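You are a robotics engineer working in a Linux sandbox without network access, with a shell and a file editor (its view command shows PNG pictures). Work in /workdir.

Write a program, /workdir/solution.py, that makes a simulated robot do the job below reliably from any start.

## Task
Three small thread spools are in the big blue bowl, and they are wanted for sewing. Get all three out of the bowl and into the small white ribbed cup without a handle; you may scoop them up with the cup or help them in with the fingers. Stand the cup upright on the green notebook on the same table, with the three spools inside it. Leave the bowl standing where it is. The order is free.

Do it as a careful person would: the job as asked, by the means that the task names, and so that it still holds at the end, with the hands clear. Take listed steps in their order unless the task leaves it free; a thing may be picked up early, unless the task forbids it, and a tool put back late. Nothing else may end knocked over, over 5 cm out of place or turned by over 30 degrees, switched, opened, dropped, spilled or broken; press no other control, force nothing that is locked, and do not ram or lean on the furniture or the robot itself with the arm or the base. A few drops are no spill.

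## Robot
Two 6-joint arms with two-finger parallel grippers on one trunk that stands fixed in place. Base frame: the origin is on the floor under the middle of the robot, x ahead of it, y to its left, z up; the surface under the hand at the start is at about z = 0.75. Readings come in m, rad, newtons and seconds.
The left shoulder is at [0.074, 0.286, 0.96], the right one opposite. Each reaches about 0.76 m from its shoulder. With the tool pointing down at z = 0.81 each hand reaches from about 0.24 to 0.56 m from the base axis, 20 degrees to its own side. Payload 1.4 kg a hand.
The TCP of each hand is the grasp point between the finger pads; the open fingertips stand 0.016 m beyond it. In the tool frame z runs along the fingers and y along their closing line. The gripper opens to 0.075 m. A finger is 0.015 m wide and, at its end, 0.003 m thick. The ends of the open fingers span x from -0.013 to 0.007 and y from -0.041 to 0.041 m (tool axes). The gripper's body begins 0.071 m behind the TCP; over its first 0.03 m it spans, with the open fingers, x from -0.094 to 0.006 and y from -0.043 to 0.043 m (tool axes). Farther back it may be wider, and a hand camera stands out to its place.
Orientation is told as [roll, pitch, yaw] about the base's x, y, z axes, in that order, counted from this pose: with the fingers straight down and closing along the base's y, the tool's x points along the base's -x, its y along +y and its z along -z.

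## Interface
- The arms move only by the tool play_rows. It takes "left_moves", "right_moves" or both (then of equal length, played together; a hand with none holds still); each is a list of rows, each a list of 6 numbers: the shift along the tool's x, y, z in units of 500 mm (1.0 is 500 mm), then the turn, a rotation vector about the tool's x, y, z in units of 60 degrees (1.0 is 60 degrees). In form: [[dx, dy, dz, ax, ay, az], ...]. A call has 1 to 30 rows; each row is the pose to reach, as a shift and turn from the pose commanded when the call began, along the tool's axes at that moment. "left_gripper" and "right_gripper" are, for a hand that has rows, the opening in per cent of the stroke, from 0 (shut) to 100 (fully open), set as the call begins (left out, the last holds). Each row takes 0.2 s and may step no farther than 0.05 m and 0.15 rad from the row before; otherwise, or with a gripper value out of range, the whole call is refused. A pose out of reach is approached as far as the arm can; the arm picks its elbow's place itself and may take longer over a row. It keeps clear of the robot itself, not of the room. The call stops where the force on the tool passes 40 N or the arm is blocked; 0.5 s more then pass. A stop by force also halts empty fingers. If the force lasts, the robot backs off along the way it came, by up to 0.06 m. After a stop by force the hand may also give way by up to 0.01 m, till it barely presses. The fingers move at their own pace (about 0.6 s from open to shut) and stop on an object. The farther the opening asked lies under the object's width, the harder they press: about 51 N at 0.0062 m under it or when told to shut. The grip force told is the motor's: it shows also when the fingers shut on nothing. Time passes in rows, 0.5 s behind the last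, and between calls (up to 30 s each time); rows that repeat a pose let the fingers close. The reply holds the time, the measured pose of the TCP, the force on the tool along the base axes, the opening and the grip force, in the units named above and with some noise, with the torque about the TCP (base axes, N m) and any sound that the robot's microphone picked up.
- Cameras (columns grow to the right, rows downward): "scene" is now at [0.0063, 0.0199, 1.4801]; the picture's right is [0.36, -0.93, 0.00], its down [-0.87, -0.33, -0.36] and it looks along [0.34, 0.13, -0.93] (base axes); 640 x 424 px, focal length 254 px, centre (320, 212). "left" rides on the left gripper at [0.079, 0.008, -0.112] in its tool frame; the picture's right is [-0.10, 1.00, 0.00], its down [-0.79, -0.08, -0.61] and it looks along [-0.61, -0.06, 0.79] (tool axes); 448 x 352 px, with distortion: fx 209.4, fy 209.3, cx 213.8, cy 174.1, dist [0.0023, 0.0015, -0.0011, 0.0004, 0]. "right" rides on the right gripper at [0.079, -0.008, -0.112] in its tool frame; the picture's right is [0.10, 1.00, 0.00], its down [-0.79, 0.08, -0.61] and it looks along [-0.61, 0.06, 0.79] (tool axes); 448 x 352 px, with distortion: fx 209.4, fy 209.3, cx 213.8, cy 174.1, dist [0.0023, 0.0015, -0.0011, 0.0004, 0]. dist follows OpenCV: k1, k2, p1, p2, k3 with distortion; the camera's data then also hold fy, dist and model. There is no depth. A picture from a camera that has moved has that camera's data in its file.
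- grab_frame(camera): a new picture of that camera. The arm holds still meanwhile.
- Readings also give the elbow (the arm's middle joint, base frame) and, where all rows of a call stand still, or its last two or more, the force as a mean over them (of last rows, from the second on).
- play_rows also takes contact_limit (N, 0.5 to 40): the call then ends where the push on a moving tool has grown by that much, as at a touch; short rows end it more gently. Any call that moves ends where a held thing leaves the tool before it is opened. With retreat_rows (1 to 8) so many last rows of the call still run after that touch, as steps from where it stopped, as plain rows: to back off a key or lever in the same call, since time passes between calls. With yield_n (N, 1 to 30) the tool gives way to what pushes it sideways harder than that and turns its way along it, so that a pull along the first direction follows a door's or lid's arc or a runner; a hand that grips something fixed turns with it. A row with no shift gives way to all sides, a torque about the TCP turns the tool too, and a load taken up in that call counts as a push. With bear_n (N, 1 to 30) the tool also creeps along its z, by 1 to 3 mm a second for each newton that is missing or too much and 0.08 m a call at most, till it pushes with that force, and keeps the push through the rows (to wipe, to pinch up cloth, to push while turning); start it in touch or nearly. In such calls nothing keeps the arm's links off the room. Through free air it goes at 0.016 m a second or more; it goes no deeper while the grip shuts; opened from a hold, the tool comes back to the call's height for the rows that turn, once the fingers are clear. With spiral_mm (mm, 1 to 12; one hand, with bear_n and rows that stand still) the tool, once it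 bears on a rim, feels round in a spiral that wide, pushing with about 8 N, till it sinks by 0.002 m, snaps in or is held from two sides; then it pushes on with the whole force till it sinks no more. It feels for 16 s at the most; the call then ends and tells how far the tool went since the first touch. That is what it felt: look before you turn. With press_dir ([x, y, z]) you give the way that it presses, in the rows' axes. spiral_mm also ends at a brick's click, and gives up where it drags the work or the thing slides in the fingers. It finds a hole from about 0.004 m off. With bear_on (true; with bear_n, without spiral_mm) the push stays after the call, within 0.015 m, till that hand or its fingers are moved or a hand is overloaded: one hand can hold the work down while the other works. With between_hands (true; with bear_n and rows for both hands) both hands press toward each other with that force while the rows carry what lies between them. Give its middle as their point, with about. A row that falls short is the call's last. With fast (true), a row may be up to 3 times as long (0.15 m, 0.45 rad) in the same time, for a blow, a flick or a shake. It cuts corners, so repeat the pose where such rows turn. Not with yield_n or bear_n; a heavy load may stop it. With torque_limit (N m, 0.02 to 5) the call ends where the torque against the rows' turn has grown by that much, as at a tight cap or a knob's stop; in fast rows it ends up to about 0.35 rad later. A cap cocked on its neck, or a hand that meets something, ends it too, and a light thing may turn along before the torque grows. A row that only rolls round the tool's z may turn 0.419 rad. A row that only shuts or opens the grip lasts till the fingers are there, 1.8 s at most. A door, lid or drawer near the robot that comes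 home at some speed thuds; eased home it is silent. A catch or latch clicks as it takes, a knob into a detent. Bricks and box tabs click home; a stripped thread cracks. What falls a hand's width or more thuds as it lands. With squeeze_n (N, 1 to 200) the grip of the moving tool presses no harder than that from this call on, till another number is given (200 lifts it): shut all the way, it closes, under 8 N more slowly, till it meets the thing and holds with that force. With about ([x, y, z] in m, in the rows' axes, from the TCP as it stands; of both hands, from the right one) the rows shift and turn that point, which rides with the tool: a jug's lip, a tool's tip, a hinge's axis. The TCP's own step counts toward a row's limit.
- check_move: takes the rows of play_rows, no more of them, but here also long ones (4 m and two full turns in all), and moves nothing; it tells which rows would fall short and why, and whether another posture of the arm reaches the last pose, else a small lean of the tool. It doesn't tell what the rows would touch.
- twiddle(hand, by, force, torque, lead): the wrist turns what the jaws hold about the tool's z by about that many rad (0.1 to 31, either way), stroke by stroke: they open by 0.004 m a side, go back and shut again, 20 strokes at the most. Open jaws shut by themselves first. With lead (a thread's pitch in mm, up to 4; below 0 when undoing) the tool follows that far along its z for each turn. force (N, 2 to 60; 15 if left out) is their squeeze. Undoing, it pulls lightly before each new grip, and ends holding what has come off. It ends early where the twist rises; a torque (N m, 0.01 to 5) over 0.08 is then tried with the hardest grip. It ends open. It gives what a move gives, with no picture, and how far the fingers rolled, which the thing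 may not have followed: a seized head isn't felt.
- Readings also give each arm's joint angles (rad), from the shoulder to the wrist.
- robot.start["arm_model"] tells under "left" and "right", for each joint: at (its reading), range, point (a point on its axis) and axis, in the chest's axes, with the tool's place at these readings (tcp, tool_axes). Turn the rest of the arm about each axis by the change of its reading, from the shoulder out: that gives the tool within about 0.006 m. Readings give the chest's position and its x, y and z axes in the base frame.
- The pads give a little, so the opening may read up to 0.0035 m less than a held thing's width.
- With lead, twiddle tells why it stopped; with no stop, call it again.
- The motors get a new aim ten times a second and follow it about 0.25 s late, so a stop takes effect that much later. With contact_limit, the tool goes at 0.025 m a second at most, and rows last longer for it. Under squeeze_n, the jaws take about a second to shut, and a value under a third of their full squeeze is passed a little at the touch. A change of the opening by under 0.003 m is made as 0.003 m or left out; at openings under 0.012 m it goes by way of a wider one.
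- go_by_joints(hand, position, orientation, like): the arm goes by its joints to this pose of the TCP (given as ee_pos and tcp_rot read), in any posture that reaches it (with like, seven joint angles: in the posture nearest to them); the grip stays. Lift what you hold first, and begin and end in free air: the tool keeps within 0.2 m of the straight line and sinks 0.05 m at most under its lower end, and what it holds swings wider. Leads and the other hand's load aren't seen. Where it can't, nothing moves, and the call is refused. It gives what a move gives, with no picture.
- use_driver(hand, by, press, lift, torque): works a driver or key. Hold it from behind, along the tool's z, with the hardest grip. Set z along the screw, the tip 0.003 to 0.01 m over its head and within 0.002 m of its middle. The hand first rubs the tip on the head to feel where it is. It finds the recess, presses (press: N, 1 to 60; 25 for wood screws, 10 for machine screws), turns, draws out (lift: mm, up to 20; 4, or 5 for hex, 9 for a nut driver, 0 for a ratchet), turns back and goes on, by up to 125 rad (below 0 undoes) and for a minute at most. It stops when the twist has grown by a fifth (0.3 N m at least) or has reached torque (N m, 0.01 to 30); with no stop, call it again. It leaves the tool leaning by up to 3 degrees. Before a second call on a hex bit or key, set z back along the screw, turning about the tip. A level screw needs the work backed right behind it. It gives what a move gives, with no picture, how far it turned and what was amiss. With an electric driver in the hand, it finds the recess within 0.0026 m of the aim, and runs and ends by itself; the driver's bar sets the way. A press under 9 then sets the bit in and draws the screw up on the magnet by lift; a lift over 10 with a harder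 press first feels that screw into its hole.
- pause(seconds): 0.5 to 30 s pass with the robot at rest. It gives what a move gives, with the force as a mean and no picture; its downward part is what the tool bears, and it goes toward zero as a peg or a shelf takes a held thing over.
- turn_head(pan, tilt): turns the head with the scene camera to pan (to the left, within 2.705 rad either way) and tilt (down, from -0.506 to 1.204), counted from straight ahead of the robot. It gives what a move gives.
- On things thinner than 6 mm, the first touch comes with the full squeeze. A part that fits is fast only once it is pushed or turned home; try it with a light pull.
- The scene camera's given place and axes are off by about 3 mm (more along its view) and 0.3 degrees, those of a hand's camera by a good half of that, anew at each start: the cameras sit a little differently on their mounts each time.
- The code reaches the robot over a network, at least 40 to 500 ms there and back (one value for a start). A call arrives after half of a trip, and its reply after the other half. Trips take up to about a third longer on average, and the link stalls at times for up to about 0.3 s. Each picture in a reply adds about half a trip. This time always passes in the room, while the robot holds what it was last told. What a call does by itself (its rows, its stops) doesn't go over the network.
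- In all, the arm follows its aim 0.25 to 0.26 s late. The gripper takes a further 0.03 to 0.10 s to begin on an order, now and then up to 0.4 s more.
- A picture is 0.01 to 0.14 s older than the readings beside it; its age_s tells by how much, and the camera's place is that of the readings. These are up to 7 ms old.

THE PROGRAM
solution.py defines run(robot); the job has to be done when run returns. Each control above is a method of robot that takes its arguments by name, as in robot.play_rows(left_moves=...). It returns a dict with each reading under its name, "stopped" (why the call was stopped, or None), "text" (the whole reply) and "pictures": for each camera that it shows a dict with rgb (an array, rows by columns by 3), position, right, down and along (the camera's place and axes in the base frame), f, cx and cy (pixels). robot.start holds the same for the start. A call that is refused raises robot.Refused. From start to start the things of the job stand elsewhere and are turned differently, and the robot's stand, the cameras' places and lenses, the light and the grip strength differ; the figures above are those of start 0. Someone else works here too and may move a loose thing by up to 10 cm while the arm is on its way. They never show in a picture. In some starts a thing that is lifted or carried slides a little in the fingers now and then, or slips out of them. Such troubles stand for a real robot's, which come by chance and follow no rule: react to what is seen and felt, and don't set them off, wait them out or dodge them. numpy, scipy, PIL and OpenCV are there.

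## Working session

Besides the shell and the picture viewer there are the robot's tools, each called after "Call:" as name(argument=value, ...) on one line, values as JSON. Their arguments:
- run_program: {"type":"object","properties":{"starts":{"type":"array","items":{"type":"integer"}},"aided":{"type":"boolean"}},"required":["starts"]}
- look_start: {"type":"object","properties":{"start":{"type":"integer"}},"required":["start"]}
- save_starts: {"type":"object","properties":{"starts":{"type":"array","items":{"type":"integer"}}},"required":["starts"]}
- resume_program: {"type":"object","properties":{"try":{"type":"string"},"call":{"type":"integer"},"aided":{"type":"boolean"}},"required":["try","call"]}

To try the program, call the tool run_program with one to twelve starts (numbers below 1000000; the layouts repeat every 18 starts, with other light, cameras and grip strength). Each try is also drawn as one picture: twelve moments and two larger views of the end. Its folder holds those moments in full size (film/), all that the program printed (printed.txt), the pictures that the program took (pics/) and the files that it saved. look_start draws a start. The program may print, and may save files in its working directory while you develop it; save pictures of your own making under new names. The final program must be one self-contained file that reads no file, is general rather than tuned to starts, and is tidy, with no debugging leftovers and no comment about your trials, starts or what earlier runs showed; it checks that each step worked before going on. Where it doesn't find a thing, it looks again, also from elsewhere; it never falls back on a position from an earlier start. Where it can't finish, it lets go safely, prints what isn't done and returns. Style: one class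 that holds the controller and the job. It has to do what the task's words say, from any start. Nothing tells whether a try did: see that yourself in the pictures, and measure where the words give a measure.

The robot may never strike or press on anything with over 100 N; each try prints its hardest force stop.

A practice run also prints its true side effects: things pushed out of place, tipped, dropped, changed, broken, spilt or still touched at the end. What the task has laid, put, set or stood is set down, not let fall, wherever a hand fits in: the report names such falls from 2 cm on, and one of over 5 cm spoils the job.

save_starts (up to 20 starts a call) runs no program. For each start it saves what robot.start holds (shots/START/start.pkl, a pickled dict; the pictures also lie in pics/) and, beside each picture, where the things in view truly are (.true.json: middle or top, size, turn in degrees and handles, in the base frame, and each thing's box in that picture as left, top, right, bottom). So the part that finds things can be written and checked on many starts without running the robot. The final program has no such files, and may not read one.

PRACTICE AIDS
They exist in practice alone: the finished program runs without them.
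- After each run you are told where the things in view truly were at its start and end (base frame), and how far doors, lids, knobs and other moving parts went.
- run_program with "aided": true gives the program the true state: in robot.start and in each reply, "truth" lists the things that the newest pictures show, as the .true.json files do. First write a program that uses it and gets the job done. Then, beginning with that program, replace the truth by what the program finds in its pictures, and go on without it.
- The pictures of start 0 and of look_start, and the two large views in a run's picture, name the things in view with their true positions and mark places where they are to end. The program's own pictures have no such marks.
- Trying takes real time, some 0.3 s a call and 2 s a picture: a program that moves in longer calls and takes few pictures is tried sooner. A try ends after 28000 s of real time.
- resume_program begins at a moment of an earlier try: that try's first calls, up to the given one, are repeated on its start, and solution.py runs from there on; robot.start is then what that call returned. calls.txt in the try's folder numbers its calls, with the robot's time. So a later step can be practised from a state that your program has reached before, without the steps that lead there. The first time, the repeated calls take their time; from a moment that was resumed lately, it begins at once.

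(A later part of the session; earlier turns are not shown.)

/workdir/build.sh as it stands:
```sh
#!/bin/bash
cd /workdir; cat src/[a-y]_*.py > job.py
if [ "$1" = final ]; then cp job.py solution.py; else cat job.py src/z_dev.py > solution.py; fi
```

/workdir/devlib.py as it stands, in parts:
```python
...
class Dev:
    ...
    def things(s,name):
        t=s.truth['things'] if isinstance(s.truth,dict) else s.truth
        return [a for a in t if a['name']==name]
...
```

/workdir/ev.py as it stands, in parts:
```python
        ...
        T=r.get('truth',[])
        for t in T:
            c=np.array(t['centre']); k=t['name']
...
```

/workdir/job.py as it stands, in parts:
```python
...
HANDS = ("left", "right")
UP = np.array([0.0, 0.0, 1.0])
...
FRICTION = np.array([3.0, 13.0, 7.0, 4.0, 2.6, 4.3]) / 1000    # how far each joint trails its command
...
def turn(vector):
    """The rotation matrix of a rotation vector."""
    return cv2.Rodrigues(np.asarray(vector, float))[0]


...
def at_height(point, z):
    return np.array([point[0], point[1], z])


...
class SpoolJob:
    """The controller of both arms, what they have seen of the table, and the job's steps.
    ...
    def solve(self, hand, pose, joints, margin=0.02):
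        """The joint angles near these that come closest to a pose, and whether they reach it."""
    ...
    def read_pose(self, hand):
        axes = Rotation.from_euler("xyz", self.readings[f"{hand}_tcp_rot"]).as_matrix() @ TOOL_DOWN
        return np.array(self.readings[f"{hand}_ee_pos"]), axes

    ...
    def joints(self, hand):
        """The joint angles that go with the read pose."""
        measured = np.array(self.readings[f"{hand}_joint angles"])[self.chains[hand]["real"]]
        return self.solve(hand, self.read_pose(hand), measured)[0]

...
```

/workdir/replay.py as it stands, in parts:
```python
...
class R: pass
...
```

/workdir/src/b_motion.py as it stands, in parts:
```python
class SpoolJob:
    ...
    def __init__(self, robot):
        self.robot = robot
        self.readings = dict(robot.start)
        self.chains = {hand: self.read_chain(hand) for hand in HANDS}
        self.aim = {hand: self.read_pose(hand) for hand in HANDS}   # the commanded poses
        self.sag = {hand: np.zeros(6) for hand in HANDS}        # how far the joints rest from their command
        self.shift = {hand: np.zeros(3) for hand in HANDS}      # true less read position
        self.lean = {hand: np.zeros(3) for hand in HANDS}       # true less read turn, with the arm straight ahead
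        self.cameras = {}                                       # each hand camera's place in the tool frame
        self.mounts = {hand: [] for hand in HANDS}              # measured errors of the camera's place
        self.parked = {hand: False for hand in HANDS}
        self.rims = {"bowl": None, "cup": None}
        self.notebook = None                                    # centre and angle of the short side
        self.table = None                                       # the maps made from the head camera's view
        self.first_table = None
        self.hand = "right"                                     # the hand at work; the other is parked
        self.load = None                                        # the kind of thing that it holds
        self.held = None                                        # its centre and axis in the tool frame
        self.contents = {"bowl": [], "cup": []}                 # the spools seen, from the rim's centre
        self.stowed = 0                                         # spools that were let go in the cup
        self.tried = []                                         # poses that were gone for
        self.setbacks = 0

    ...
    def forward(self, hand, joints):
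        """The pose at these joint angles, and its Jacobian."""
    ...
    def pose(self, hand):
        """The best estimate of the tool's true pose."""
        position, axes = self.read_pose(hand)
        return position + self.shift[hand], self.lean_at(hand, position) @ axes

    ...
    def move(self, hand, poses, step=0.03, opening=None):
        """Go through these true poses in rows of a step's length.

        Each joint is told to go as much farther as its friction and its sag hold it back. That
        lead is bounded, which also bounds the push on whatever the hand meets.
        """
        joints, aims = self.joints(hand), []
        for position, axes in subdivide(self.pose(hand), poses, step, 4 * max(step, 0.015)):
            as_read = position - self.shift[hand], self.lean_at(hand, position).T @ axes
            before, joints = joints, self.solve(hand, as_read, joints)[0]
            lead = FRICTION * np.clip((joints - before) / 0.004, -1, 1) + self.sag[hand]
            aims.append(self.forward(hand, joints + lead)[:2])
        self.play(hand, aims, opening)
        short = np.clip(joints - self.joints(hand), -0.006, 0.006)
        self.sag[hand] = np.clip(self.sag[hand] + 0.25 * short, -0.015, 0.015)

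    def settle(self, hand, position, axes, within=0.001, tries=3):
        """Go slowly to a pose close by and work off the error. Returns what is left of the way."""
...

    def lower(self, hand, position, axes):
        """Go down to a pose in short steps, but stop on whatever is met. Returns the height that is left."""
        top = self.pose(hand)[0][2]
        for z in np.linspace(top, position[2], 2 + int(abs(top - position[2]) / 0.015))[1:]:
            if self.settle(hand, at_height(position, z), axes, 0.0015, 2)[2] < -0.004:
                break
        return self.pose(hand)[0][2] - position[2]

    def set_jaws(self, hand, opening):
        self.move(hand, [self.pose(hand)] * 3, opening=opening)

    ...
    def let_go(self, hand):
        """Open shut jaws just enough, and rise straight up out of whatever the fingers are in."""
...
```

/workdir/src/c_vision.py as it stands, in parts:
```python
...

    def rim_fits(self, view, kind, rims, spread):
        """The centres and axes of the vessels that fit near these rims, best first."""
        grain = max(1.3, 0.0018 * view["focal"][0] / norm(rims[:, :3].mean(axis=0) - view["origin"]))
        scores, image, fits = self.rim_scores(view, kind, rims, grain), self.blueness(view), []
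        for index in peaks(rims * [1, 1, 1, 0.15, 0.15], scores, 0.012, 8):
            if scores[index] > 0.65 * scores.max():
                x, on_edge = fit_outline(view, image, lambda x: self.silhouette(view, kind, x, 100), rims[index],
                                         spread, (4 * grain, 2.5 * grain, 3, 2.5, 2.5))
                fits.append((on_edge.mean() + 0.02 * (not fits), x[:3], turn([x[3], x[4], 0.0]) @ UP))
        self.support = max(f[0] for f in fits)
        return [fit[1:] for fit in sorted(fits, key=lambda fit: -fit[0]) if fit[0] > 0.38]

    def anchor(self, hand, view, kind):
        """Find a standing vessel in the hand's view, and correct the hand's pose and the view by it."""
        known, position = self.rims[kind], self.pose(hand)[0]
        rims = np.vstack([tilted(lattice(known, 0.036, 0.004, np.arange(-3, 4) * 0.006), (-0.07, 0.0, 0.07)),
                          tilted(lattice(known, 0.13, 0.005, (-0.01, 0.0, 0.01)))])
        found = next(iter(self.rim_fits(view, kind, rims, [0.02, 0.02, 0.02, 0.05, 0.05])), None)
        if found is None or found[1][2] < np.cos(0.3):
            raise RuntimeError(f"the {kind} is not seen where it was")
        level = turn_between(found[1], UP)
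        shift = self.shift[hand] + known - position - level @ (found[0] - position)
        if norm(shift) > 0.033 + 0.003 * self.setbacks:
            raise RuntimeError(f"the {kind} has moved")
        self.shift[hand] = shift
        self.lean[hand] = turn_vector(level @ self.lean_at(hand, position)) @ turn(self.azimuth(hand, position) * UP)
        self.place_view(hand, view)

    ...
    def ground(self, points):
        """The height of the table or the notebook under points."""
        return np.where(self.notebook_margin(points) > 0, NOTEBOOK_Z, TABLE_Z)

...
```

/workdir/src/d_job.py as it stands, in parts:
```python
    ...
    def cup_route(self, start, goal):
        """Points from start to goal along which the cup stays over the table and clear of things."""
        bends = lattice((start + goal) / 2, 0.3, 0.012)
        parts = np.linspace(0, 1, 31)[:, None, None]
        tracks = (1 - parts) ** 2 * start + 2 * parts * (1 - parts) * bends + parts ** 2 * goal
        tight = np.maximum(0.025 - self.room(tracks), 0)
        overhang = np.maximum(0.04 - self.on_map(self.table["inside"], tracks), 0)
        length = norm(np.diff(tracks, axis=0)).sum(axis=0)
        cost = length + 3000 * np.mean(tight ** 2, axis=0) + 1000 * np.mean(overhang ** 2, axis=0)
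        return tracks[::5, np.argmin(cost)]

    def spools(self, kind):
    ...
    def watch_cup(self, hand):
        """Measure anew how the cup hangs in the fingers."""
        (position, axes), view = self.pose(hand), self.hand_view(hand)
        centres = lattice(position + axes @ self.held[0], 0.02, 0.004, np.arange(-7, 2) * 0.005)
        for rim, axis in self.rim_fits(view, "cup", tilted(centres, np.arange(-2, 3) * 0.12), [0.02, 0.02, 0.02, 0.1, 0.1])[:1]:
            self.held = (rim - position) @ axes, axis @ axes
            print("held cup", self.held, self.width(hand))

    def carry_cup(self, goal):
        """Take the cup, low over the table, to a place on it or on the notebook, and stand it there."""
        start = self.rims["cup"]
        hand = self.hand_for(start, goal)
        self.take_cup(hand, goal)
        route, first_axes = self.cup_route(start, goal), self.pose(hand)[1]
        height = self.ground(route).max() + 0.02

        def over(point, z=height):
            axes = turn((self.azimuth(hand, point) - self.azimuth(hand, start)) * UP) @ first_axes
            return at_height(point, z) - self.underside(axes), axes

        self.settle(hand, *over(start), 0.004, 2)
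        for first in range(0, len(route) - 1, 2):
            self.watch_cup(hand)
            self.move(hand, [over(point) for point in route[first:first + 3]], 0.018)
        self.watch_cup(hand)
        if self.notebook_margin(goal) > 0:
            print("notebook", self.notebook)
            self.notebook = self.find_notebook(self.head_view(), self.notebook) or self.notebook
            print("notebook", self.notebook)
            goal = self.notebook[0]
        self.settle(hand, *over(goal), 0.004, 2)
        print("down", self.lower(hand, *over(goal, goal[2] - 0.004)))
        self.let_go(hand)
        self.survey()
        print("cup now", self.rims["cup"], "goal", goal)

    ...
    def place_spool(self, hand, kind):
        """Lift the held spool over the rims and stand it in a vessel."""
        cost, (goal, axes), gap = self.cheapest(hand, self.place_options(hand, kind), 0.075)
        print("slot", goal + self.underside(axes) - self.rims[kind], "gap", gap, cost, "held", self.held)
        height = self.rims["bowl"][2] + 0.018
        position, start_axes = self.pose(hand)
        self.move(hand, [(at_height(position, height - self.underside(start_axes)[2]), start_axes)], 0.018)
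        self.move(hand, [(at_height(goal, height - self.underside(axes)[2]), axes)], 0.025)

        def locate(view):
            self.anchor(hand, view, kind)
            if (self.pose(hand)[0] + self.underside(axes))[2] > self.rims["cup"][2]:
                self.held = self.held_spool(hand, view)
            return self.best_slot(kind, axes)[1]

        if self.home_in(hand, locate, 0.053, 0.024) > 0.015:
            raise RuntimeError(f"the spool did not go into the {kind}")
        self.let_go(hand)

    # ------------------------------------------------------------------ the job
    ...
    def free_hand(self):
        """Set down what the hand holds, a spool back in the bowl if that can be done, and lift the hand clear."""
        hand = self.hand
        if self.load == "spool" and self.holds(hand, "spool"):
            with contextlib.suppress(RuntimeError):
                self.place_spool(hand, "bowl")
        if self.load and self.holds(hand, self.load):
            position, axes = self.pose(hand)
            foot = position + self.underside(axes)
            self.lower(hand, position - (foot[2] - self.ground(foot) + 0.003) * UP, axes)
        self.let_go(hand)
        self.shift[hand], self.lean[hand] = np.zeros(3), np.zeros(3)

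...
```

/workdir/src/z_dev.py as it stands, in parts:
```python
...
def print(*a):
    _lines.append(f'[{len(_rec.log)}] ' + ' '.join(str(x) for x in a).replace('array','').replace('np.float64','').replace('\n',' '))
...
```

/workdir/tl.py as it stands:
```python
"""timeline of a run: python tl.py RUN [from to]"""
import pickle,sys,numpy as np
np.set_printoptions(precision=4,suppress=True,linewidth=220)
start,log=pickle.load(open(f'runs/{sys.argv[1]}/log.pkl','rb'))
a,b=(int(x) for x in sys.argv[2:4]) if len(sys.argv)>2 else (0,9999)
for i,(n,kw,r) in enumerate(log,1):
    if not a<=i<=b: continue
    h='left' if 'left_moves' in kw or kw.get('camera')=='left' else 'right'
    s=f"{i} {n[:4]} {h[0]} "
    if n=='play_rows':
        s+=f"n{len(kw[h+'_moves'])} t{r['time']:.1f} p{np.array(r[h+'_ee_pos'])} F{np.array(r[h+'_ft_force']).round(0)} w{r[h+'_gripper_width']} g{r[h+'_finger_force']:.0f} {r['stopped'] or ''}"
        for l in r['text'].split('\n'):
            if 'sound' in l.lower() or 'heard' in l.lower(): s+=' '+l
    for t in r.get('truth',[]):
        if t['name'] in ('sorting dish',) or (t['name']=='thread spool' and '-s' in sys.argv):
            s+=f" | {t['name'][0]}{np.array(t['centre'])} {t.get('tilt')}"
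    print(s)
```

View /tmp/m.png

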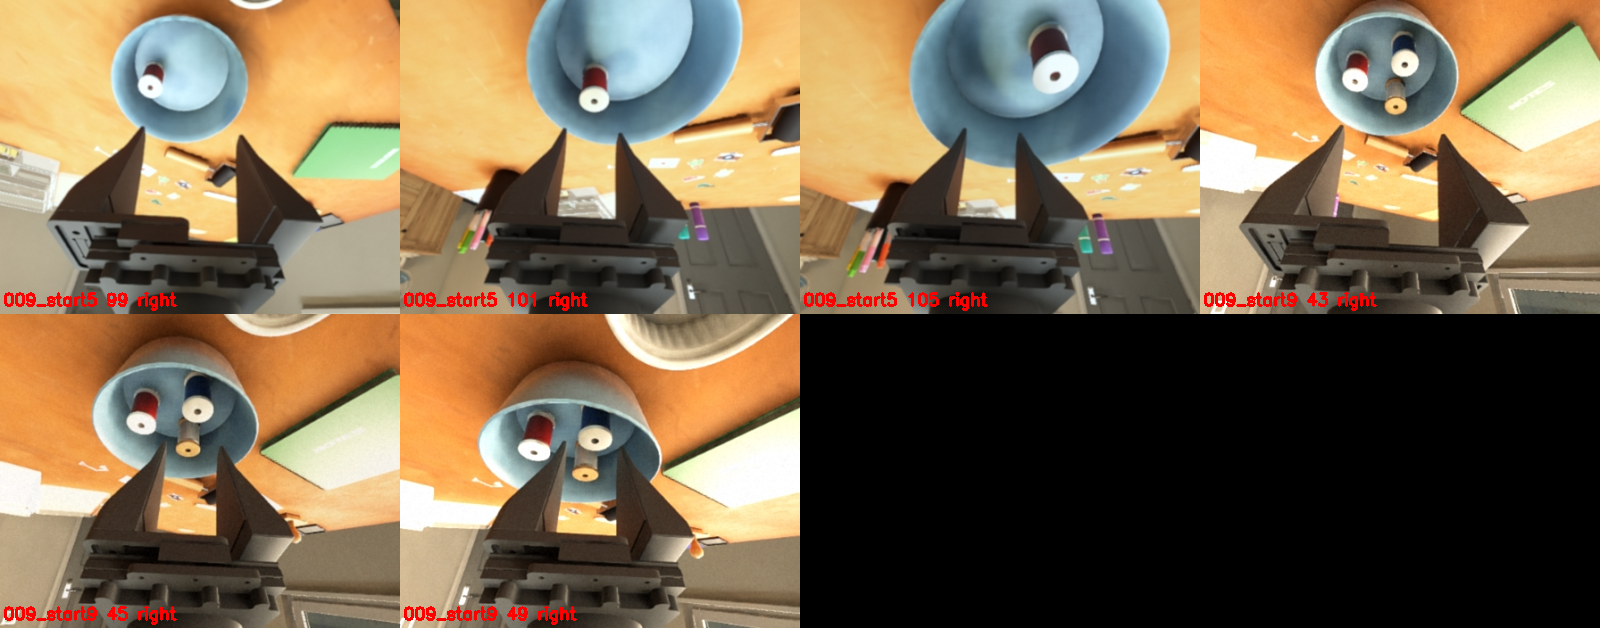

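```bash
cd /workdir && cat > jt.py <<'EOF'
"""python jt.py RUN a b: commanded less measured joints"""
import sys
from replay import *
np.set_printoptions(precision=1,suppress=True,linewidth=220)
run=sys.argv[1]; a,b=map(int,sys.argv[2:4])
start,log=pickle.load(open(f'runs/{run}/log.pkl','rb')); r=R(); r.start=start; j=SpoolJob(r); aim=dict(j.aim); q={h:j.joints(h) for h in HANDS}
for i,(n,kw,rep) in enumerate(log,1):
    if n!='play_rows': continue
    h='left' if 'left_moves' in kw else 'right'
    row=np.array(kw[h+'_moves'])[-1]; aim[h]=(aim[h][0]+aim[h][1]@row[:3]*.5, aim[h][1]@turn(row[3:]*np.pi/3))
    j.readings.update(rep); m=j.joints(h); c=j.solve(h,aim[h],m)[0]
    if a<=i<=b: print(i,h[0],'cmd-before',1000*(c-q[h]),'moved',1000*(m-q[h]),'left',1000*(c-m),'xyz',1000*(aim[h][0]-j.read_pose(h)[0]),'F',np.array(rep[h+'_ft_force']))
    if rep['stopped']: aim[h]=j.read_pose(h)
    q[h]=m
print(m)
EOF
python3 jt.py 009_start9 44 54; python3 -c "
import pickle; l=pickle.load(open('runs/009_start9/log.pkl','rb'))[1]; print(l[52][2]['text'][:900])"
```

```text
44 r cmd-before [  38.2  -26.5  221.9 -226.5   39.2   -5. ] moved [  34.7  -15.   224.3 -229.1   36.2   -2.2] left [  3.6 -11.5  -2.4   2.6   3.   -2.8] xyz [0.3 1.7 6.2] F [1.9 2.2 0.2]
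46 r cmd-before [   9.2   39.9   69.3 -103.     5.7    0.3] moved [  4.5  34.7  57.9 -88.6   2.9   2.4] left [  4.7   5.2  11.4 -14.4   2.8  -2.1] xyz [-1.7  1.  -5.2] F [-1.  -1.3  1. ]
47 r cmd-before [  5.5 -14.6  12.7 -15.4   2.2  -2.9] moved [  1.1  -1.8   5.  -10.2   0.7  -0.9] left [  4.4 -12.9   7.7  -5.1   1.5  -2.1] xyz [-0.7  1.9  4.3] F [ 8.5  5.5 -1.6]
48 r cmd-before [ 4.  -7.7  3.4  4.1  0.8 -0.9] moved [-0.8  1.3  2.4 10.3  1.7 -0.8] left [ 4.8 -9.   0.9 -6.1 -0.8 -0.2] xyz [0.4 3.5 4.3] F [-1.6 -2.2 -1.8]
50 r cmd-before [  4.8 -12.   -9.8 -10.5  -5.8   1.2] moved [ 2.  -1.7 -5.6 -3.7  0.  -0. ] left [  2.8 -10.3  -4.1  -6.8  -5.8   1.2] xyz [2.  4.5 6.6] F [ 0.5  0.  -1.8]
51 r cmd-before [ 1.2 -4.7  6.2 -2.7 -6.9  1.7] moved [-0.5 -0.4  7.7 -7.3 -1.4  1.4] left [ 1.7 -4.3 -1.5  4.6 -5.5  0.3] xyz [-1.1  1.4  2.3] F [ 6.2  3.5 -0.6]
52 r cmd-before [  2.   24.9  23.9 -40.7  -4.8  -1.3] moved [  0.1   8.2  18.1 -34.4  -0.7  -1.8] left [ 1.9 16.7  5.7 -6.3 -4.1  0.4] xyz [-3.2 -0.3 -9.5] F [-0.2  0.3  2.5]
53 r cmd-before [ 1.9 18.1 -1.   0.5 -5.3  3.1] moved [ 0.1 -0.3  0.6 -0.3  0.   0.1] left [ 1.8 18.5 -1.6  0.8 -5.4  3. ] xyz [-3.1  0.2 -8.5] F [-0.9  0.1  1.4]
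54 r cmd-before [   1.9  -71.5 -133.3  180.5   -1.8   -0.8] moved [  -1.   -56.5 -121.6  173.1    0.4    1. ] left [  2.8 -15.  -11.8   7.4  -2.1  -1.7] xyz [ 1.1  2.9 10.5] F [-0.4 -0.4 -3.9]
[-1.   0.1  1.7  1.3  1.5 -0.1]
time: 83.2
left_ee_pos: [0.217, 0.5205, 0.9884]
left_tcp_rot: [0.003, 0.004, 0.951]
left_ft_force: [-0.7, -0.7, -0.5]
left_ft_torque: [0.04, 0.01, 0.01]
left_gripper_width: 0.0751
left_finger_force: 0.0
left_joint angles: [-0.951, 0.166, 0.0, 1.613, 1.367, 1.574, 0.0]
left_elbow: [0.0971, 0.352, 1.2201]
right_ee_pos: [0.4688, 0.001, 0.8173]
right_tcp_rot: [0.002, -0.38, 0.632]
right_ft_force: [-0.9, 0.1, 1.4]
right_ft_torque: [-0.07, 0.03, 0.04]
right_gripper_width: 0.0409
right_finger_force: 0.0
right_joint angles: [0.635, 0.855, 0.0, 1.265, 0.641, 1.571, 0.003]
right_elbow: [0.236, -0.1699, 1.1329]
right joints allow a turn about the tool's z of: [2.094, -2.094]
chest position: [0.0, -0.0001, 0.96]
chest axes: [[1.0, 0.0, 0.0], [0.0, 1.0, 0.0], [0.0, 0.0, 1.0]]
head pan, tilt: [0.0, 1.049]
```

```bash
cd /workdir && python3 - <<'EOF'
p='src/c_vision.py'; s=open(p).read()
s=s.replace("def rim_fits(self, view, kind, rims, spread):","def rim_fits(self, view, kind, rims, spread, least=0.4):")
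s=s.replace("if fit[0] > 0.38]","if fit[0] > least]")
s=s.replace("[0.02, 0.02, 0.02, 0.05, 0.05])), None)","[0.02, 0.02, 0.02, 0.05, 0.05], 0.5)), None)")
open(p,'w').write(s)

p='src/b_motion.py'; s=open(p).read()
a=s.index('    def lower('); b=s.index('    def set_jaws(')
s=s[:a]+'''    def lower(self, hand, position, axes, step=0.014):
        """Go down to a pose in short steps, but stop on whatever is met. Returns the height that is left."""
        top = self.pose(hand)[0][2]
        for z in np.linspace(top, position[2], 2 + int(abs(top - position[2]) / step))[1:]:
            if self.settle(hand, at_height(position, z), axes, 0.0015, 2)[2] < -0.007:
                break
        return self.pose(hand)[0][2] - position[2]

    def set_down(self, hand, position, axes):
        """Go down to a pose, or as much farther as it takes to feel the held thing stand, and let go."""
        self.lower(hand, position - 0.04 * UP, axes, 0.005)
        print("down", self.pose(hand)[0] - position, self.readings[f"{hand}_ft_force"])
        self.let_go(hand)

'''+s[b:]
s=s.replace('''            lead = FRICTION * np.clip((joints - before) / 0.004, -1, 1) + self.sag[hand]
            aims.append(self.forward(hand, joints + lead)[:2])
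''','''            way = np.clip((joints - before) / 0.004, -1, 1)
            aims.append(self.forward(hand, joints + way * self.friction[hand] + self.sag[hand])[:2])
''')
s=s.replace('''        self.sag[hand] = np.clip(self.sag[hand] + 0.25 * short, -0.015, 0.015)
''','''        self.sag[hand] = np.clip(self.sag[hand] + 0.2 * short, -0.015, 0.015)
        self.friction[hand] = np.clip(self.friction[hand] + 0.15 * way * short, 0.7 * FRICTION, 1.5 * FRICTION)
''')
s=s.replace('''        self.sag = {hand''','''        self.friction = {hand: FRICTION for hand in HANDS}      # how far the joints trail their command
        self.sag = {hand''')
open(p,'w').write(s)

p='src/d_job.py'; s=open(p).read()
s=s.replace('''        return tracks[::5, np.argmin(cost)]
''','''        best = np.argmin(cost)
        return tracks[np.linspace(0, 30, 2 + int(length[best] / 0.05)).round().astype(int), best]
''')
s=s.replace('''        """Points from start to goal along which the cup stays over the table and clear of things."""''','''        """Points, a short way apart, along which the cup stays over the table and clear of things."""''')
s=s.replace("height = self.ground(route).max() + 0.02\n","height = self.ground(route).max() + 0.023\n")
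s=s.replace('''        for first in range(0, len(route) - 1, 2):
            self.watch_cup(hand)
            self.move(hand, [over(point) for point in route[first:first + 3]], 0.018)
''','''        for before, point in zip(route, route[1:]):
            self.watch_cup(hand)
            self.move(hand, [over(before), over(point)], 0.018)
''')
s=s.replace('''        print("down", self.lower(hand, *over(goal, goal[2] - 0.004)))
        self.let_go(hand)
''','''        self.set_down(hand, *over(goal, goal[2]))
''')
s=s.replace('''            raise RuntimeError(f"the spool did not go into the {kind}")
        self.let_go(hand)
''','''            raise RuntimeError(f"the spool did not go into the {kind}")
        self.set_down(hand, self.pose(hand)[0], axes)
''')
s=s.replace('''            self.lower(hand, position - (foot[2] - self.ground(foot) + 0.003) * UP, axes)
''','''            self.set_down(hand, position - (foot[2] - self.ground(foot)) * UP, axes)
''')
open(p,'w').write(s)
EOF
sed -i 's/for t in T:$/for t in T:/' ev.py; ./build.sh
```

```text
(no output)
```

Call:
run_program(starts=[1,9,12,13,14,15,16,17], aided=true)

```text
start 1: the program ran to its end; ended at 255 s after 224 calls; force stops 0; side effects: none; picture: runs/010_start1/film.png
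truly, at the start (base frame, m): thread spool middle [0.57, -0.08, 0.775], turned 90.0 degrees; sorting dish middle [0.593, -0.321, 0.773], turned 141.0 degrees; thread spool middle [0.57, -0.02, 0.775], turned 90.0 degrees; thread spool middle [0.52, -0.05, 0.775], turned 90.0 degrees; notebook middle [0.465, 0.27, 0.756], turned -141.0 degrees; washing bowl middle [0.55, -0.05, 0.781], turned 90.0 degrees; roller drum middle [0.675, 0.15, 0.766], turned to 0.6 degrees (shut 0.0, open 360.0); rubber roller middle [0.684, 0.084, 0.762], turned 98.0 degrees; felt pen cap middle [0.732, -0.315, 0.888], turned -141.0 degrees; felt pen cap middle [0.731, -0.333, 0.894], turned -91.0 degrees; gel pen cap middle [0.742, -0.297, 0.882], turned 172.0 degrees
truly, at the end (base frame, m): thread spool middle [0.483, 0.253, 0.792], turned -109.0 degrees; sorting dish middle [0.463, 0.26, 0.786], turned -140.0 degrees; thread spool middle [0.445, 0.256, 0.792], turned 78.0 degrees; thread spool middle [0.467, 0.283, 0.792], turned 141.0 degrees; notebook middle [0.465, 0.27, 0.756], turned -141.0 degrees
truly, parts that move: roller drum turns from 0 (shut) to 360 (open) degrees: 0.6 at the start, 0.6 to 0.6 on the way, 0.6 at the end
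[224] Done: the cup stands on the notebook with all three spools in it. 0

start 9: the program ran to its end; ended at 332 s after 229 calls; force stops 0; side effects: none; picture: runs/010_start9/film.png
truly, at the start (base frame, m): thread spool middle [0.52, -0.03, 0.775], turned 90.0 degrees; sorting dish middle [0.489, -0.235, 0.773], turned 119.0 degrees; thread spool middle [0.52, 0.03, 0.775], turned 90.0 degrees; thread spool middle [0.47, 0.0, 0.775], turned 90.0 degrees; notebook middle [0.409, 0.237, 0.756], turned -175.0 degrees; washing bowl middle [0.5, 0.0, 0.781], turned 90.0 degrees; roller drum middle [0.625, 0.2, 0.766], turned to 0.6 degrees (shut 0.0, open 360.0); rubber roller middle [0.634, 0.134, 0.762], turned 98.0 degrees; felt pen cap middle [0.682, -0.265, 0.888], turned -141.0 degrees; felt pen cap middle [0.681, -0.283, 0.894], turned -91.0 degrees; gel pen cap middle [0.692, -0.247, 0.882], turned 172.0 degrees; felt pen cap middle [0.692, -0.3, 0.886], turned -41.0 degrees; ballpoint pen cap middle [0.706, -0.237, 0.876], turned 128.0 degrees
truly, at the end (base frame, m): thread spool middle [0.419, 0.223, 0.792], turned -128.0 degrees; sorting dish middle [0.401, 0.233, 0.786], turned -169.0 degrees; thread spool middle [0.381, 0.229, 0.792], turned 72.0 degrees; thread spool middle [0.404, 0.253, 0.792], turned 136.0 degrees; notebook middle [0.409, 0.237, 0.756], turned -175.0 degrees
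truly, parts that move: roller drum turns from 0 (shut) to 360 (open) degrees: 0.6 at the start, 0.6 to 0.6 on the way, 0.6 at the end
[229] Done: the cup stands on the notebook with all three spools in it. 1

start 12: the program ran to its end; ended at 303 s after 242 calls; force stops 0; side effects: none; picture: runs/010_start12/film.png
truly, at the start (base frame, m): thread spool middle [0.57, -0.13, 0.775], turned 90.0 degrees; sorting dish middle [0.537, -0.369, 0.773], turned 93.0 degrees; thread spool middle [0.57, -0.07, 0.775], turned 90.0 degrees; thread spool middle [0.52, -0.1, 0.775], turned 90.0 degrees; notebook middle [0.484, 0.15, 0.756], turned -127.0 degrees; washing bowl middle [0.55, -0.1, 0.781], turned 90.0 degrees
truly, at the end (base frame, m): thread spool middle [0.492, 0.132, 0.792], turned -138.0 degrees; sorting dish middle [0.477, 0.142, 0.786], turned 161.0 degrees; thread spool middle [0.457, 0.143, 0.792], turned 63.0 degrees; thread spool middle [0.488, 0.16, 0.792], turned 126.0 degrees; notebook middle [0.484, 0.15, 0.756], turned -127.0 degrees
truly, parts that move: roller drum turns from 0 (shut) to 360 (open) degrees: 0.6 at the start, 0.6 to 0.6 on the way, 0.6 at the end
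[242] Done: the cup stands on the notebook with all three spools in it. 1

start 13: the program ran to its end; ended at 310 s after 156 calls; force stops 0; side effects: wash bowl was pushed out of place; wash bowl was to be left alone; picture: runs/010_start13/film.png
truly, at the start (base frame, m): thread spool middle [0.57, -0.08, 0.775], turned 90.0 degrees; sorting dish middle [0.577, -0.238, 0.773], turned 36.0 degrees; thread spool middle [0.57, -0.02, 0.775], turned 90.0 degrees; thread spool middle [0.52, -0.05, 0.775], turned 90.0 degrees; notebook middle [0.45, 0.167, 0.756], turned 6.0 degrees; washing bowl middle [0.55, -0.05, 0.781], turned 90.0 degrees; felt pen cap middle [0.731, -0.315, 0.888], turned -141.0 degrees; roller drum middle [0.675, 0.15, 0.766], turned to 0.6 degrees (shut 0.0, open 360.0); felt pen cap middle [0.731, -0.334, 0.894], turned -91.0 degrees; gel pen cap middle [0.742, -0.297, 0.882], turned 172.0 degrees; rubber roller middle [0.684, 0.084, 0.762], turned 98.0 degrees; ballpoint pen cap middle [0.756, -0.287, 0.876], turned 127.0 degrees; felt pen cap middle [0.742, -0.351, 0.886], turned -41.0 degrees
truly, at the end (base frame, m): thread spool middle [0.623, -0.075, 0.777], turned 154.0 degrees; sorting dish middle [0.584, -0.235, 0.773], turned 41.0 degrees; thread spool middle [0.616, -0.023, 0.781], turned 91.0 degrees; thread spool middle [0.611, -0.05, 0.778], turned 92.0 degrees; notebook middle [0.45, 0.167, 0.756], turned 6.0 degrees
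truly, parts that move: roller drum turns from 0 (shut) to 360 (open) degrees: 0.6 at the start, 0.6 to 1.1 on the way, 1.1 at the end
[156] Not done: 0 of the three spools were seen in the cup, which was not seen standing on the notebook.

start 14: the program ran to its end; ended at 280 s after 232 calls; force stops 0; side effects: none; picture: runs/010_start14/film.png
truly, at the start (base frame, m): thread spool middle [0.47, -0.13, 0.775], turned 90.0 degrees; sorting dish middle [0.393, -0.379, 0.773], turned -32.0 degrees; thread spool middle [0.47, -0.07, 0.775], turned 90.0 degrees; thread spool middle [0.42, -0.1, 0.775], turned 90.0 degrees; notebook middle [0.367, 0.242, 0.756], turned 150.0 degrees; washing bowl middle [0.45, -0.1, 0.781], turned 90.0 degrees; felt pen cap middle [0.631, -0.365, 0.888], turned -141.0 degrees; felt pen cap middle [0.631, -0.384, 0.894], turned -91.0 degrees; gel pen cap middle [0.642, -0.347, 0.882], turned 172.0 degrees; ballpoint pen cap middle [0.656, -0.337, 0.876], turned 127.0 degrees; felt pen cap middle [0.642, -0.401, 0.886], turned -41.0 degrees; roller drum middle [0.575, 0.1, 0.766], turned to 0.6 degrees (shut 0.0, open 360.0); rubber roller middle [0.584, 0.034, 0.762], turned 98.0 degrees; felt pen middle [0.64, -0.381, 0.83], turned -91.0 degrees; permanent marker cap middle [0.67, -0.374, 0.877], turned 90.0 degrees; whiteboard marker cap middle [0.67, -0.391, 0.871], turned 28.0 degrees
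truly, at the end (base frame, m): thread spool middle [0.352, 0.248, 0.792], turned 138.0 degrees; sorting dish middle [0.371, 0.253, 0.786], turned 73.0 degrees; thread spool middle [0.373, 0.273, 0.792], turned 147.0 degrees; thread spool middle [0.39, 0.245, 0.792], turned -157.0 degrees; notebook middle [0.367, 0.242, 0.756], turned 150.0 degrees; rubber stamp middle [0.56, 0.385, 0.789], turned 105.0 degrees; ink pad lid middle [0.578, 0.578, 0.752], turned to 180.0 degrees (shut 0.0, open 180.0)
truly, parts that move: roller drum turns from 0 (shut) to 360 (open) degrees: 0.6 at the start, 0.6 to 0.6 on the way, 0.6 at the end; ink pad lid turns from 0 (shut) to 180 (open) degrees: 180 at the start, 180 to 180 on the way, 180 at the end
[232] Done: the cup stands on the notebook with all three spools in it. 1

start 15: the program ran to its end; ended at 262 s after 222 calls; force stops 0; side effects: none; picture: runs/010_start15/film.png
truly, at the start (base frame, m): thread spool middle [0.52, -0.08, 0.775], turned 90.0 degrees; sorting dish middle [0.517, -0.239, 0.773], turned 61.0 degrees; thread spool middle [0.52, -0.02, 0.775], turned 90.0 degrees; thread spool middle [0.47, -0.05, 0.775], turned 90.0 degrees; notebook middle [0.443, 0.304, 0.756], turned 159.0 degrees; washing bowl middle [0.5, -0.05, 0.781], turned 90.0 degrees; felt pen cap middle [0.682, -0.315, 0.888], turned -141.0 degrees; gel pen cap middle [0.692, -0.297, 0.882], turned 172.0 degrees; felt pen cap middle [0.681, -0.333, 0.894], turned -91.0 degrees; roller drum middle [0.625, 0.15, 0.766], turned to 0.6 degrees (shut 0.0, open 360.0); rubber roller middle [0.634, 0.084, 0.762], turned 98.0 degrees; ballpoint pen cap middle [0.706, -0.287, 0.876], turned 128.0 degrees
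truly, at the end (base frame, m): thread spool middle [0.414, 0.29, 0.792], turned 147.0 degrees; sorting dish middle [0.435, 0.3, 0.786], turned 141.0 degrees; thread spool middle [0.451, 0.296, 0.792], turned -141.0 degrees; thread spool middle [0.43, 0.322, 0.792], turned 159.0 degrees; notebook middle [0.443, 0.304, 0.756], turned 159.0 degrees
truly, parts that move: roller drum turns from 0 (shut) to 360 (open) degrees: 0.6 at the start, 0.6 to 0.6 on the way, 0.6 at the end; ink pad lid turns from 0 (shut) to 180 (open) degrees: 180 at the start, 180 to 180 on the way, 180 at the end
[222] Done: the cup stands on the notebook with all three spools in it. 0

start 16: the program ran to its end; ended at 304 s after 225 calls; force stops 0; side effects: none; picture: runs/010_start16/film.png
truly, at the start (base frame, m): thread spool middle [0.47, -0.08, 0.775], turned 90.0 degrees; sorting dish middle [0.465, -0.285, 0.773], turned 0.0 degrees; thread spool middle [0.47, -0.02, 0.775], turned 90.0 degrees; thread spool middle [0.42, -0.05, 0.775], turned 90.0 degrees; notebook middle [0.385, 0.297, 0.756], turned 140.0 degrees; washing bowl middle [0.45, -0.05, 0.781], turned 90.0 degrees; felt pen cap middle [0.632, -0.315, 0.888], turned -141.0 degrees; rubber roller middle [0.584, 0.084, 0.762], turned 98.0 degrees; roller drum middle [0.575, 0.15, 0.766], turned to 0.6 degrees (shut 0.0, open 360.0); gel pen cap middle [0.642, -0.297, 0.882], turned 172.0 degrees; felt pen cap middle [0.631, -0.333, 0.894], turned -91.0 degrees; ballpoint pen cap middle [0.656, -0.287, 0.876], turned 128.0 degrees; felt pen cap middle [0.642, -0.35, 0.886], turned -41.0 degrees; felt pen middle [0.641, -0.316, 0.827], turned -141.0 degrees; felt pen middle [0.64, -0.331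, 0.83], turned -91.0 degrees; permanent marker cap middle [0.67, -0.323, 0.877], turned 90.0 degrees
truly, at the end (base frame, m): thread spool middle [0.357, 0.29, 0.792], turned 137.0 degrees; sorting dish middle [0.378, 0.296, 0.786], turned 88.0 degrees; thread spool middle [0.378, 0.317, 0.792], turned 146.0 degrees; thread spool middle [0.395, 0.291, 0.792], turned -148.0 degrees; notebook middle [0.385, 0.297, 0.756], turned 140.0 degrees; rubber stamp middle [0.56, 0.435, 0.789], turned 105.0 degrees; plywood tag middle [0.59, 0.525, 0.751], turned 170.0 degrees; ink pad lid middle [0.578, 0.628, 0.752], turned to 180.0 degrees (shut 0.0, open 180.0)
truly, parts that move: roller drum turns from 0 (shut) to 360 (open) degrees: 0.6 at the start, 0.6 to 0.6 on the way, 0.6 at the end; ink pad lid turns from 0 (shut) to 180 (open) degrees: 180 at the start, 180 to 180 on the way, 180 at the end
[225] Done: the cup stands on the notebook with all three spools in it. 1

start 17: the program ran to its end; ended at 295 s after 239 calls; force stops 0; side effects: none; picture: runs/010_start17/film.png
truly, at the start (base frame, m): thread spool middle [0.57, -0.08, 0.775], turned 90.0 degrees; sorting dish middle [0.557, -0.27, 0.773], turned -80.0 degrees; thread spool middle [0.57, -0.02, 0.775], turned 90.0 degrees; thread spool middle [0.52, -0.05, 0.775], turned 90.0 degrees; notebook middle [0.455, 0.167, 0.756], turned 24.0 degrees; washing bowl middle [0.55, -0.05, 0.781], turned 90.0 degrees; felt pen cap middle [0.731, -0.315, 0.888], turned -141.0 degrees; felt pen cap middle [0.731, -0.334, 0.894], turned -91.0 degrees; gel pen cap middle [0.742, -0.297, 0.882], turned 172.0 degrees; felt pen cap middle [0.742, -0.351, 0.886], turned -41.0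 degrees; ballpoint pen cap middle [0.756, -0.287, 0.876], turned 127.0 degrees; felt pen middle [0.74, -0.316, 0.827], turned -141.0 degrees; felt pen middle [0.74, -0.331, 0.83], turned -91.0 degrees; permanent marker cap middle [0.77, -0.324, 0.877], turned 90.0 degrees
truly, at the end (base frame, m): thread spool middle [0.471, 0.151, 0.792], turned -125.0 degrees; sorting dish middle [0.453, 0.161, 0.786], turned -21.0 degrees; thread spool middle [0.431, 0.16, 0.792], turned 61.0 degrees; thread spool middle [0.458, 0.182, 0.792], turned 124.0 degrees; notebook middle [0.455, 0.167, 0.756], turned 24.0 degrees
truly, parts that move: roller drum turns from 0 (shut) to 360 (open) degrees: 0.6 at the start, 0.6 to 0.6 on the way, 0.6 at the end
[239] Done: the cup stands on the notebook with all three spools in it. 0
```

```bash
cd /workdir && cut -c1-200 runs/010_start13/notes.txt | head -50; python3 ev.py 010_start13 | cut -c1-200 | head -20; python3 tl.py 010_start13 1 30 | cut -c1-200
```

```text
[4] survey {'bowl': ([ 0.5469, -0.0459,  0.813 ]), 'cup': ([ 0.5736, -0.2328,  0.796 ])} (([0.45 , 0.17 , 0.763]), (0.12))
[6] inspect cup []
[8] Setback: the bowl has moved.
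[10] survey {'bowl': ([ 0.547 , -0.0461,  0.813 ]), 'cup': ([ 0.5737, -0.2329,  0.796 ])} (([0.448, 0.17 , 0.763]), (0.08))
[12] inspect cup []
[14] Setback: the bowl has moved.
[16] survey {'bowl': ([ 0.5469, -0.0459,  0.813 ]), 'cup': ([ 0.5738, -0.233 ,  0.796 ])} (([0.448, 0.17 , 0.763]), (0.12))
[18] inspect cup []
[20] Setback: the bowl has moved.
[22] survey {'bowl': ([ 0.5469, -0.0461,  0.813 ]), 'cup': ([ 0.5737, -0.233 ,  0.796 ])} (([0.448, 0.17 , 0.763]), (0.08))
[24] inspect cup []
[26] Setback: the bowl has moved.
[28] survey {'bowl': ([ 0.5469, -0.0459,  0.813 ]), 'cup': ([ 0.5736, -0.233 ,  0.796 ])} (([0.448, 0.17 , 0.763]), (0.08))
[30] inspect cup []
[32] Setback: the bowl has moved.
[34] survey {'bowl': ([ 0.547, -0.046,  0.813]), 'cup': ([ 0.5736, -0.2329,  0.796 ])} (([0.448, 0.17 , 0.763]), (0.08))
[36] inspect cup []
[38] inspect bowl [(([ 0.0193,  0.0308, -0.0375]), ([ 0., -0.,  1.])), (([ 0.0217, -0.0292, -0.0375]), ([0., 0., 1.])), (([-0.0294, -0.0008, -0.0375]), ([0., 0., 1.]))]
[38] loading place [ 0.408 -0.016  0.75 ] cup [ 0.5736 -0.2329  0.796 ] False
[40] inspect cup []
[40] pinch [-0.0109  0.0389 -0.0139] gap 0.0407599373306984 1.4358270089912852
[42] Setback: the cup is not seen where it was.
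[44] survey {'bowl': ([ 0.5469, -0.046 ,  0.813 ]), 'cup': ([ 0.5737, -0.2329,  0.796 ])} (([0.448, 0.17 , 0.763]), (0.08))
[46] inspect cup []
[48] inspect bowl [(([-0.0292, -0.001 , -0.0375]), ([-0., -0.,  1.])), (([ 0.022 , -0.0293, -0.0375]), ([0., 0., 1.])), (([ 0.0197,  0.0307, -0.0375]), ([-0.,  0.,  1.]))]
[48] loading place [ 0.408 -0.016  0.75 ] cup [ 0.5737 -0.2329  0.796 ] False
[50] Setback: the cup is not seen where it was.
[52] Setback: the right hand was stopped (stopped in row 17 (right hand): the arm was blocked; the commanded pose is now the measured one).
[53] Setback: the right hand was stopped (stopped in row 2 (right hand): the arm was blocked; the commanded pose is now the measured one).
[54] Setback: the right hand was stopped (stopped in row 2 (right hand): the arm was blocked; the commanded pose is now the measured one).
[56] survey {'bowl': ([ 0.547 , -0.0459,  0.813 ]), 'cup': ([ 0.5737, -0.2329,  0.796 ])} (([0.448, 0.17 , 0.763]), (0.08))
[58] inspect cup []
[60] inspect bowl [(([-0.0294, -0.0011, -0.0375]), ([0., 0., 1.])), (([ 0.0194,  0.0305, -0.0375]), ([ 0., -0.,  1.])), (([ 0.0218, -0.0294, -0.0375]), ([0., 0., 1.]))]
[60] loading place [ 0.408 -0.016  0.75 ] cup [ 0.5737 -0.2329  0.796 ] False
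[62] inspect cup []
[62] pinch [-0.0005 -0.0404 -0.0139] gap 0.11894510782569985 1.4369178998736212
[64] Setback: the cup is not seen where it was.
[65] Setback: the right hand was stopped (stopped in row 14 (right hand): the arm was blocked; the commanded pose is now the measured one).
[66] Setback: the right hand was stopped (stopped in row 1 (right hand): the arm was blocked; the commanded pose is now the measured one).
[68] survey {'bowl': ([ 0.5469, -0.0459,  0.813 ]), 'cup': ([ 0.5813, -0.2303,  0.796 ])} (([0.448, 0.17 , 0.763]), (0.08))
[70] inspect cup []
[72] Setback: the bowl is not seen where it was.
[74] survey {'bowl': ([ 0.5469, -0.0461,  0.813 ]), 'cup': ([ 0.5813, -0.2303,  0.796 ])} (([0.448, 0.17 , 0.763]), (0.08))
[76] inspect cup []
[78] inspect bowl [(([-0.0292, -0.0005, -0.0375]), ([-0., -0.,  1.])), (([ 0.0218, -0.0289, -0.0375]), ([-0., -0.,  1.])), (([ 0.0196,  0.031 , -0.0375]), ([ 0., -0.,  1.]))]
[78] loading place [ 0.408 -0.016  0.75 ] cup [ 0.5813 -0.2303  0.796 ] False
[80] Setback: the cup is not seen where it was.
[83] survey {'bowl': ([ 0.5469, -0.0459,  0.813 ]), 'cup': ([ 0.5814, -0.2304,  0.796 ])} (([0.448, 0.17 , 0.763]), (0.08))
[85] inspect cup []
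[87] Setback: the bowl is not seen where it was.
== 010_start13
52 STOP stopped in row 17 (right hand): the arm was blocked; the commanded pose is now the measured one w 0.0749
53 STOP stopped in row 2 (right hand): the arm was blocked; the commanded pose is now the measured one w 0.0749
54 STOP stopped in row 2 (right hand): the arm was blocked; the commanded pose is now the measured one w 0.0749
63 sorting dish moved [ 0.577 -0.238  0.773] [0.007 0.003 0.   ] tcp [ 0.57  -0.284  0.831]
65 STOP stopped in row 14 (right hand): the arm was blocked; the commanded pose is now the measured one w 0.0178
66 STOP stopped in row 1 (right hand): the arm was blocked; the commanded pose is now the measured one w 0.0178
103 STOP stopped in row 24 (right hand): the arm was blocked; the commanded pose is now the measured one w 0.0746
119 STOP stopped in row 25 (right hand): the arm was blocked; the commanded pose is now the measured one w 0.0746
120 STOP stopped in row 2 (right hand): the arm was blocked; the commanded pose is now the measured one w 0.0746
130 STOP stopped in row 26 (right hand): the arm was blocked; the commanded pose is now the measured one w 0.0746
137 washing bowl moved [ 0.55  -0.05   0.781] [0.097 0.003 0.02 ] tcp [ 0.418 -0.1    0.733]
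137 spool tilts [23, 23, 23]
139 washing bowl moved [ 0.647 -0.047  0.801] [ 0.008  0.003 -0.012] tcp [ 0.473 -0.077  0.779]
139 spool tilts []
140 STOP stopped in row 17 (right hand): the arm was blocked; the commanded pose is now the measured one w 0.0746
141 STOP stopped in row 2 (right hand): the arm was blocked; the commanded pose is now the measured one w 0.0746
1 play l n12 t3.1 p[0.2171 0.5209 0.9894] F[-0. -0.  0.] w0.0749 g0  | s[ 0.577 -0.238  0.773] 0
2 play r n9 t5.5 p[ 0.2165 -0.5179  0.9896] F[-2.  6. -4.] w0.0749 g0  | s[ 0.577 -0.238  0.773] 0
3 turn r  | s[ 0.577 -0.238  0.773] 0
4 grab r  | s[ 0.577 -0.238  0.773] 0
5 play r n16 t11.8 p[ 0.5676 -0.2269  0.8771] F[3. 0. 1.] w0.0749 g0  | s[ 0.577 -0.238  0.773] 0
6 grab r  | s[ 0.577 -0.238  0.773] 0
7 play r n8 t15.1 p[ 0.4936 -0.0735  0.8568] F[-1. -2. -0.] w0.0749 g0  | s[ 0.577 -0.238  0.773] 0
8 grab r  | s[ 0.577 -0.238  0.773] 0
9 play r n15 t19.2 p[ 0.2167 -0.5208  0.9864] F[-2.  5. -3.] w0.0749 g0  | s[ 0.577 -0.238  0.773] 0
10 grab r  | s[ 0.577 -0.238  0.773] 0
11 play r n16 t24.2 p[ 0.57   -0.2299  0.8713] F[5. 1. 1.] w0.0749 g0  | s[ 0.577 -0.238  0.773] 0
12 grab r  | s[ 0.577 -0.238  0.773] 0
13 play r n7 t27.2 p[ 0.5023 -0.0668  0.8613] F[4. 2. 0.] w0.0749 g0  | s[ 0.577 -0.238  0.773] 0
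14 grab r  | s[ 0.577 -0.238  0.773] 0
15 play r n15 t31.2 p[ 0.2164 -0.519   0.9858] F[-3.  5. -5.] w0.0749 g0  | s[ 0.577 -0.238  0.773] 0
16 grab r  | s[ 0.577 -0.238  0.773] 0
17 play r n16 t36.2 p[ 0.5624 -0.2224  0.8678] F[ 3.  1. -0.] w0.0749 g0  | s[ 0.577 -0.238  0.773] 0
18 grab r  | s[ 0.577 -0.238  0.773] 0
19 play r n7 t39.1 p[ 0.5183 -0.0632  0.8839] F[6. 3. 0.] w0.0749 g0  | s[ 0.577 -0.238  0.773] 0
20 grab r  | s[ 0.577 -0.238  0.773] 0
21 play r n26 t45.3 p[ 0.2159 -0.5205  0.9879] F[-1.  3. -1.] w0.0749 g0  | s[ 0.577 -0.238  0.773] 0
22 grab r  | s[ 0.577 -0.238  0.773] 0
23 play r n16 t50.4 p[ 0.5722 -0.2262  0.8777] F[1. 1. 3.] w0.0749 g0  | s[ 0.577 -0.238  0.773] 0
24 grab r  | s[ 0.577 -0.238  0.773] 0
25 play r n7 t53.4 p[ 0.5026 -0.067   0.8682] F[ 2.  0. -1.] w0.0749 g0  | s[ 0.577 -0.238  0.773] 0
26 grab r  | s[ 0.577 -0.238  0.773] 0
27 play r n15 t57.3 p[ 0.2169 -0.5244  0.9876] F[-2.  5. -4.] w0.0749 g0  | s[ 0.577 -0.238  0.773] 0
28 grab r  | s[ 0.577 -0.238  0.773] 0
29 play r n16 t62.6 p[ 0.5736 -0.2293  0.8774] F[ 6. -0.  2.] w0.0749 g0  | s[ 0.577 -0.238  0.773] 0
30 grab r  | s[ 0.577 -0.238  0.773] 0
```

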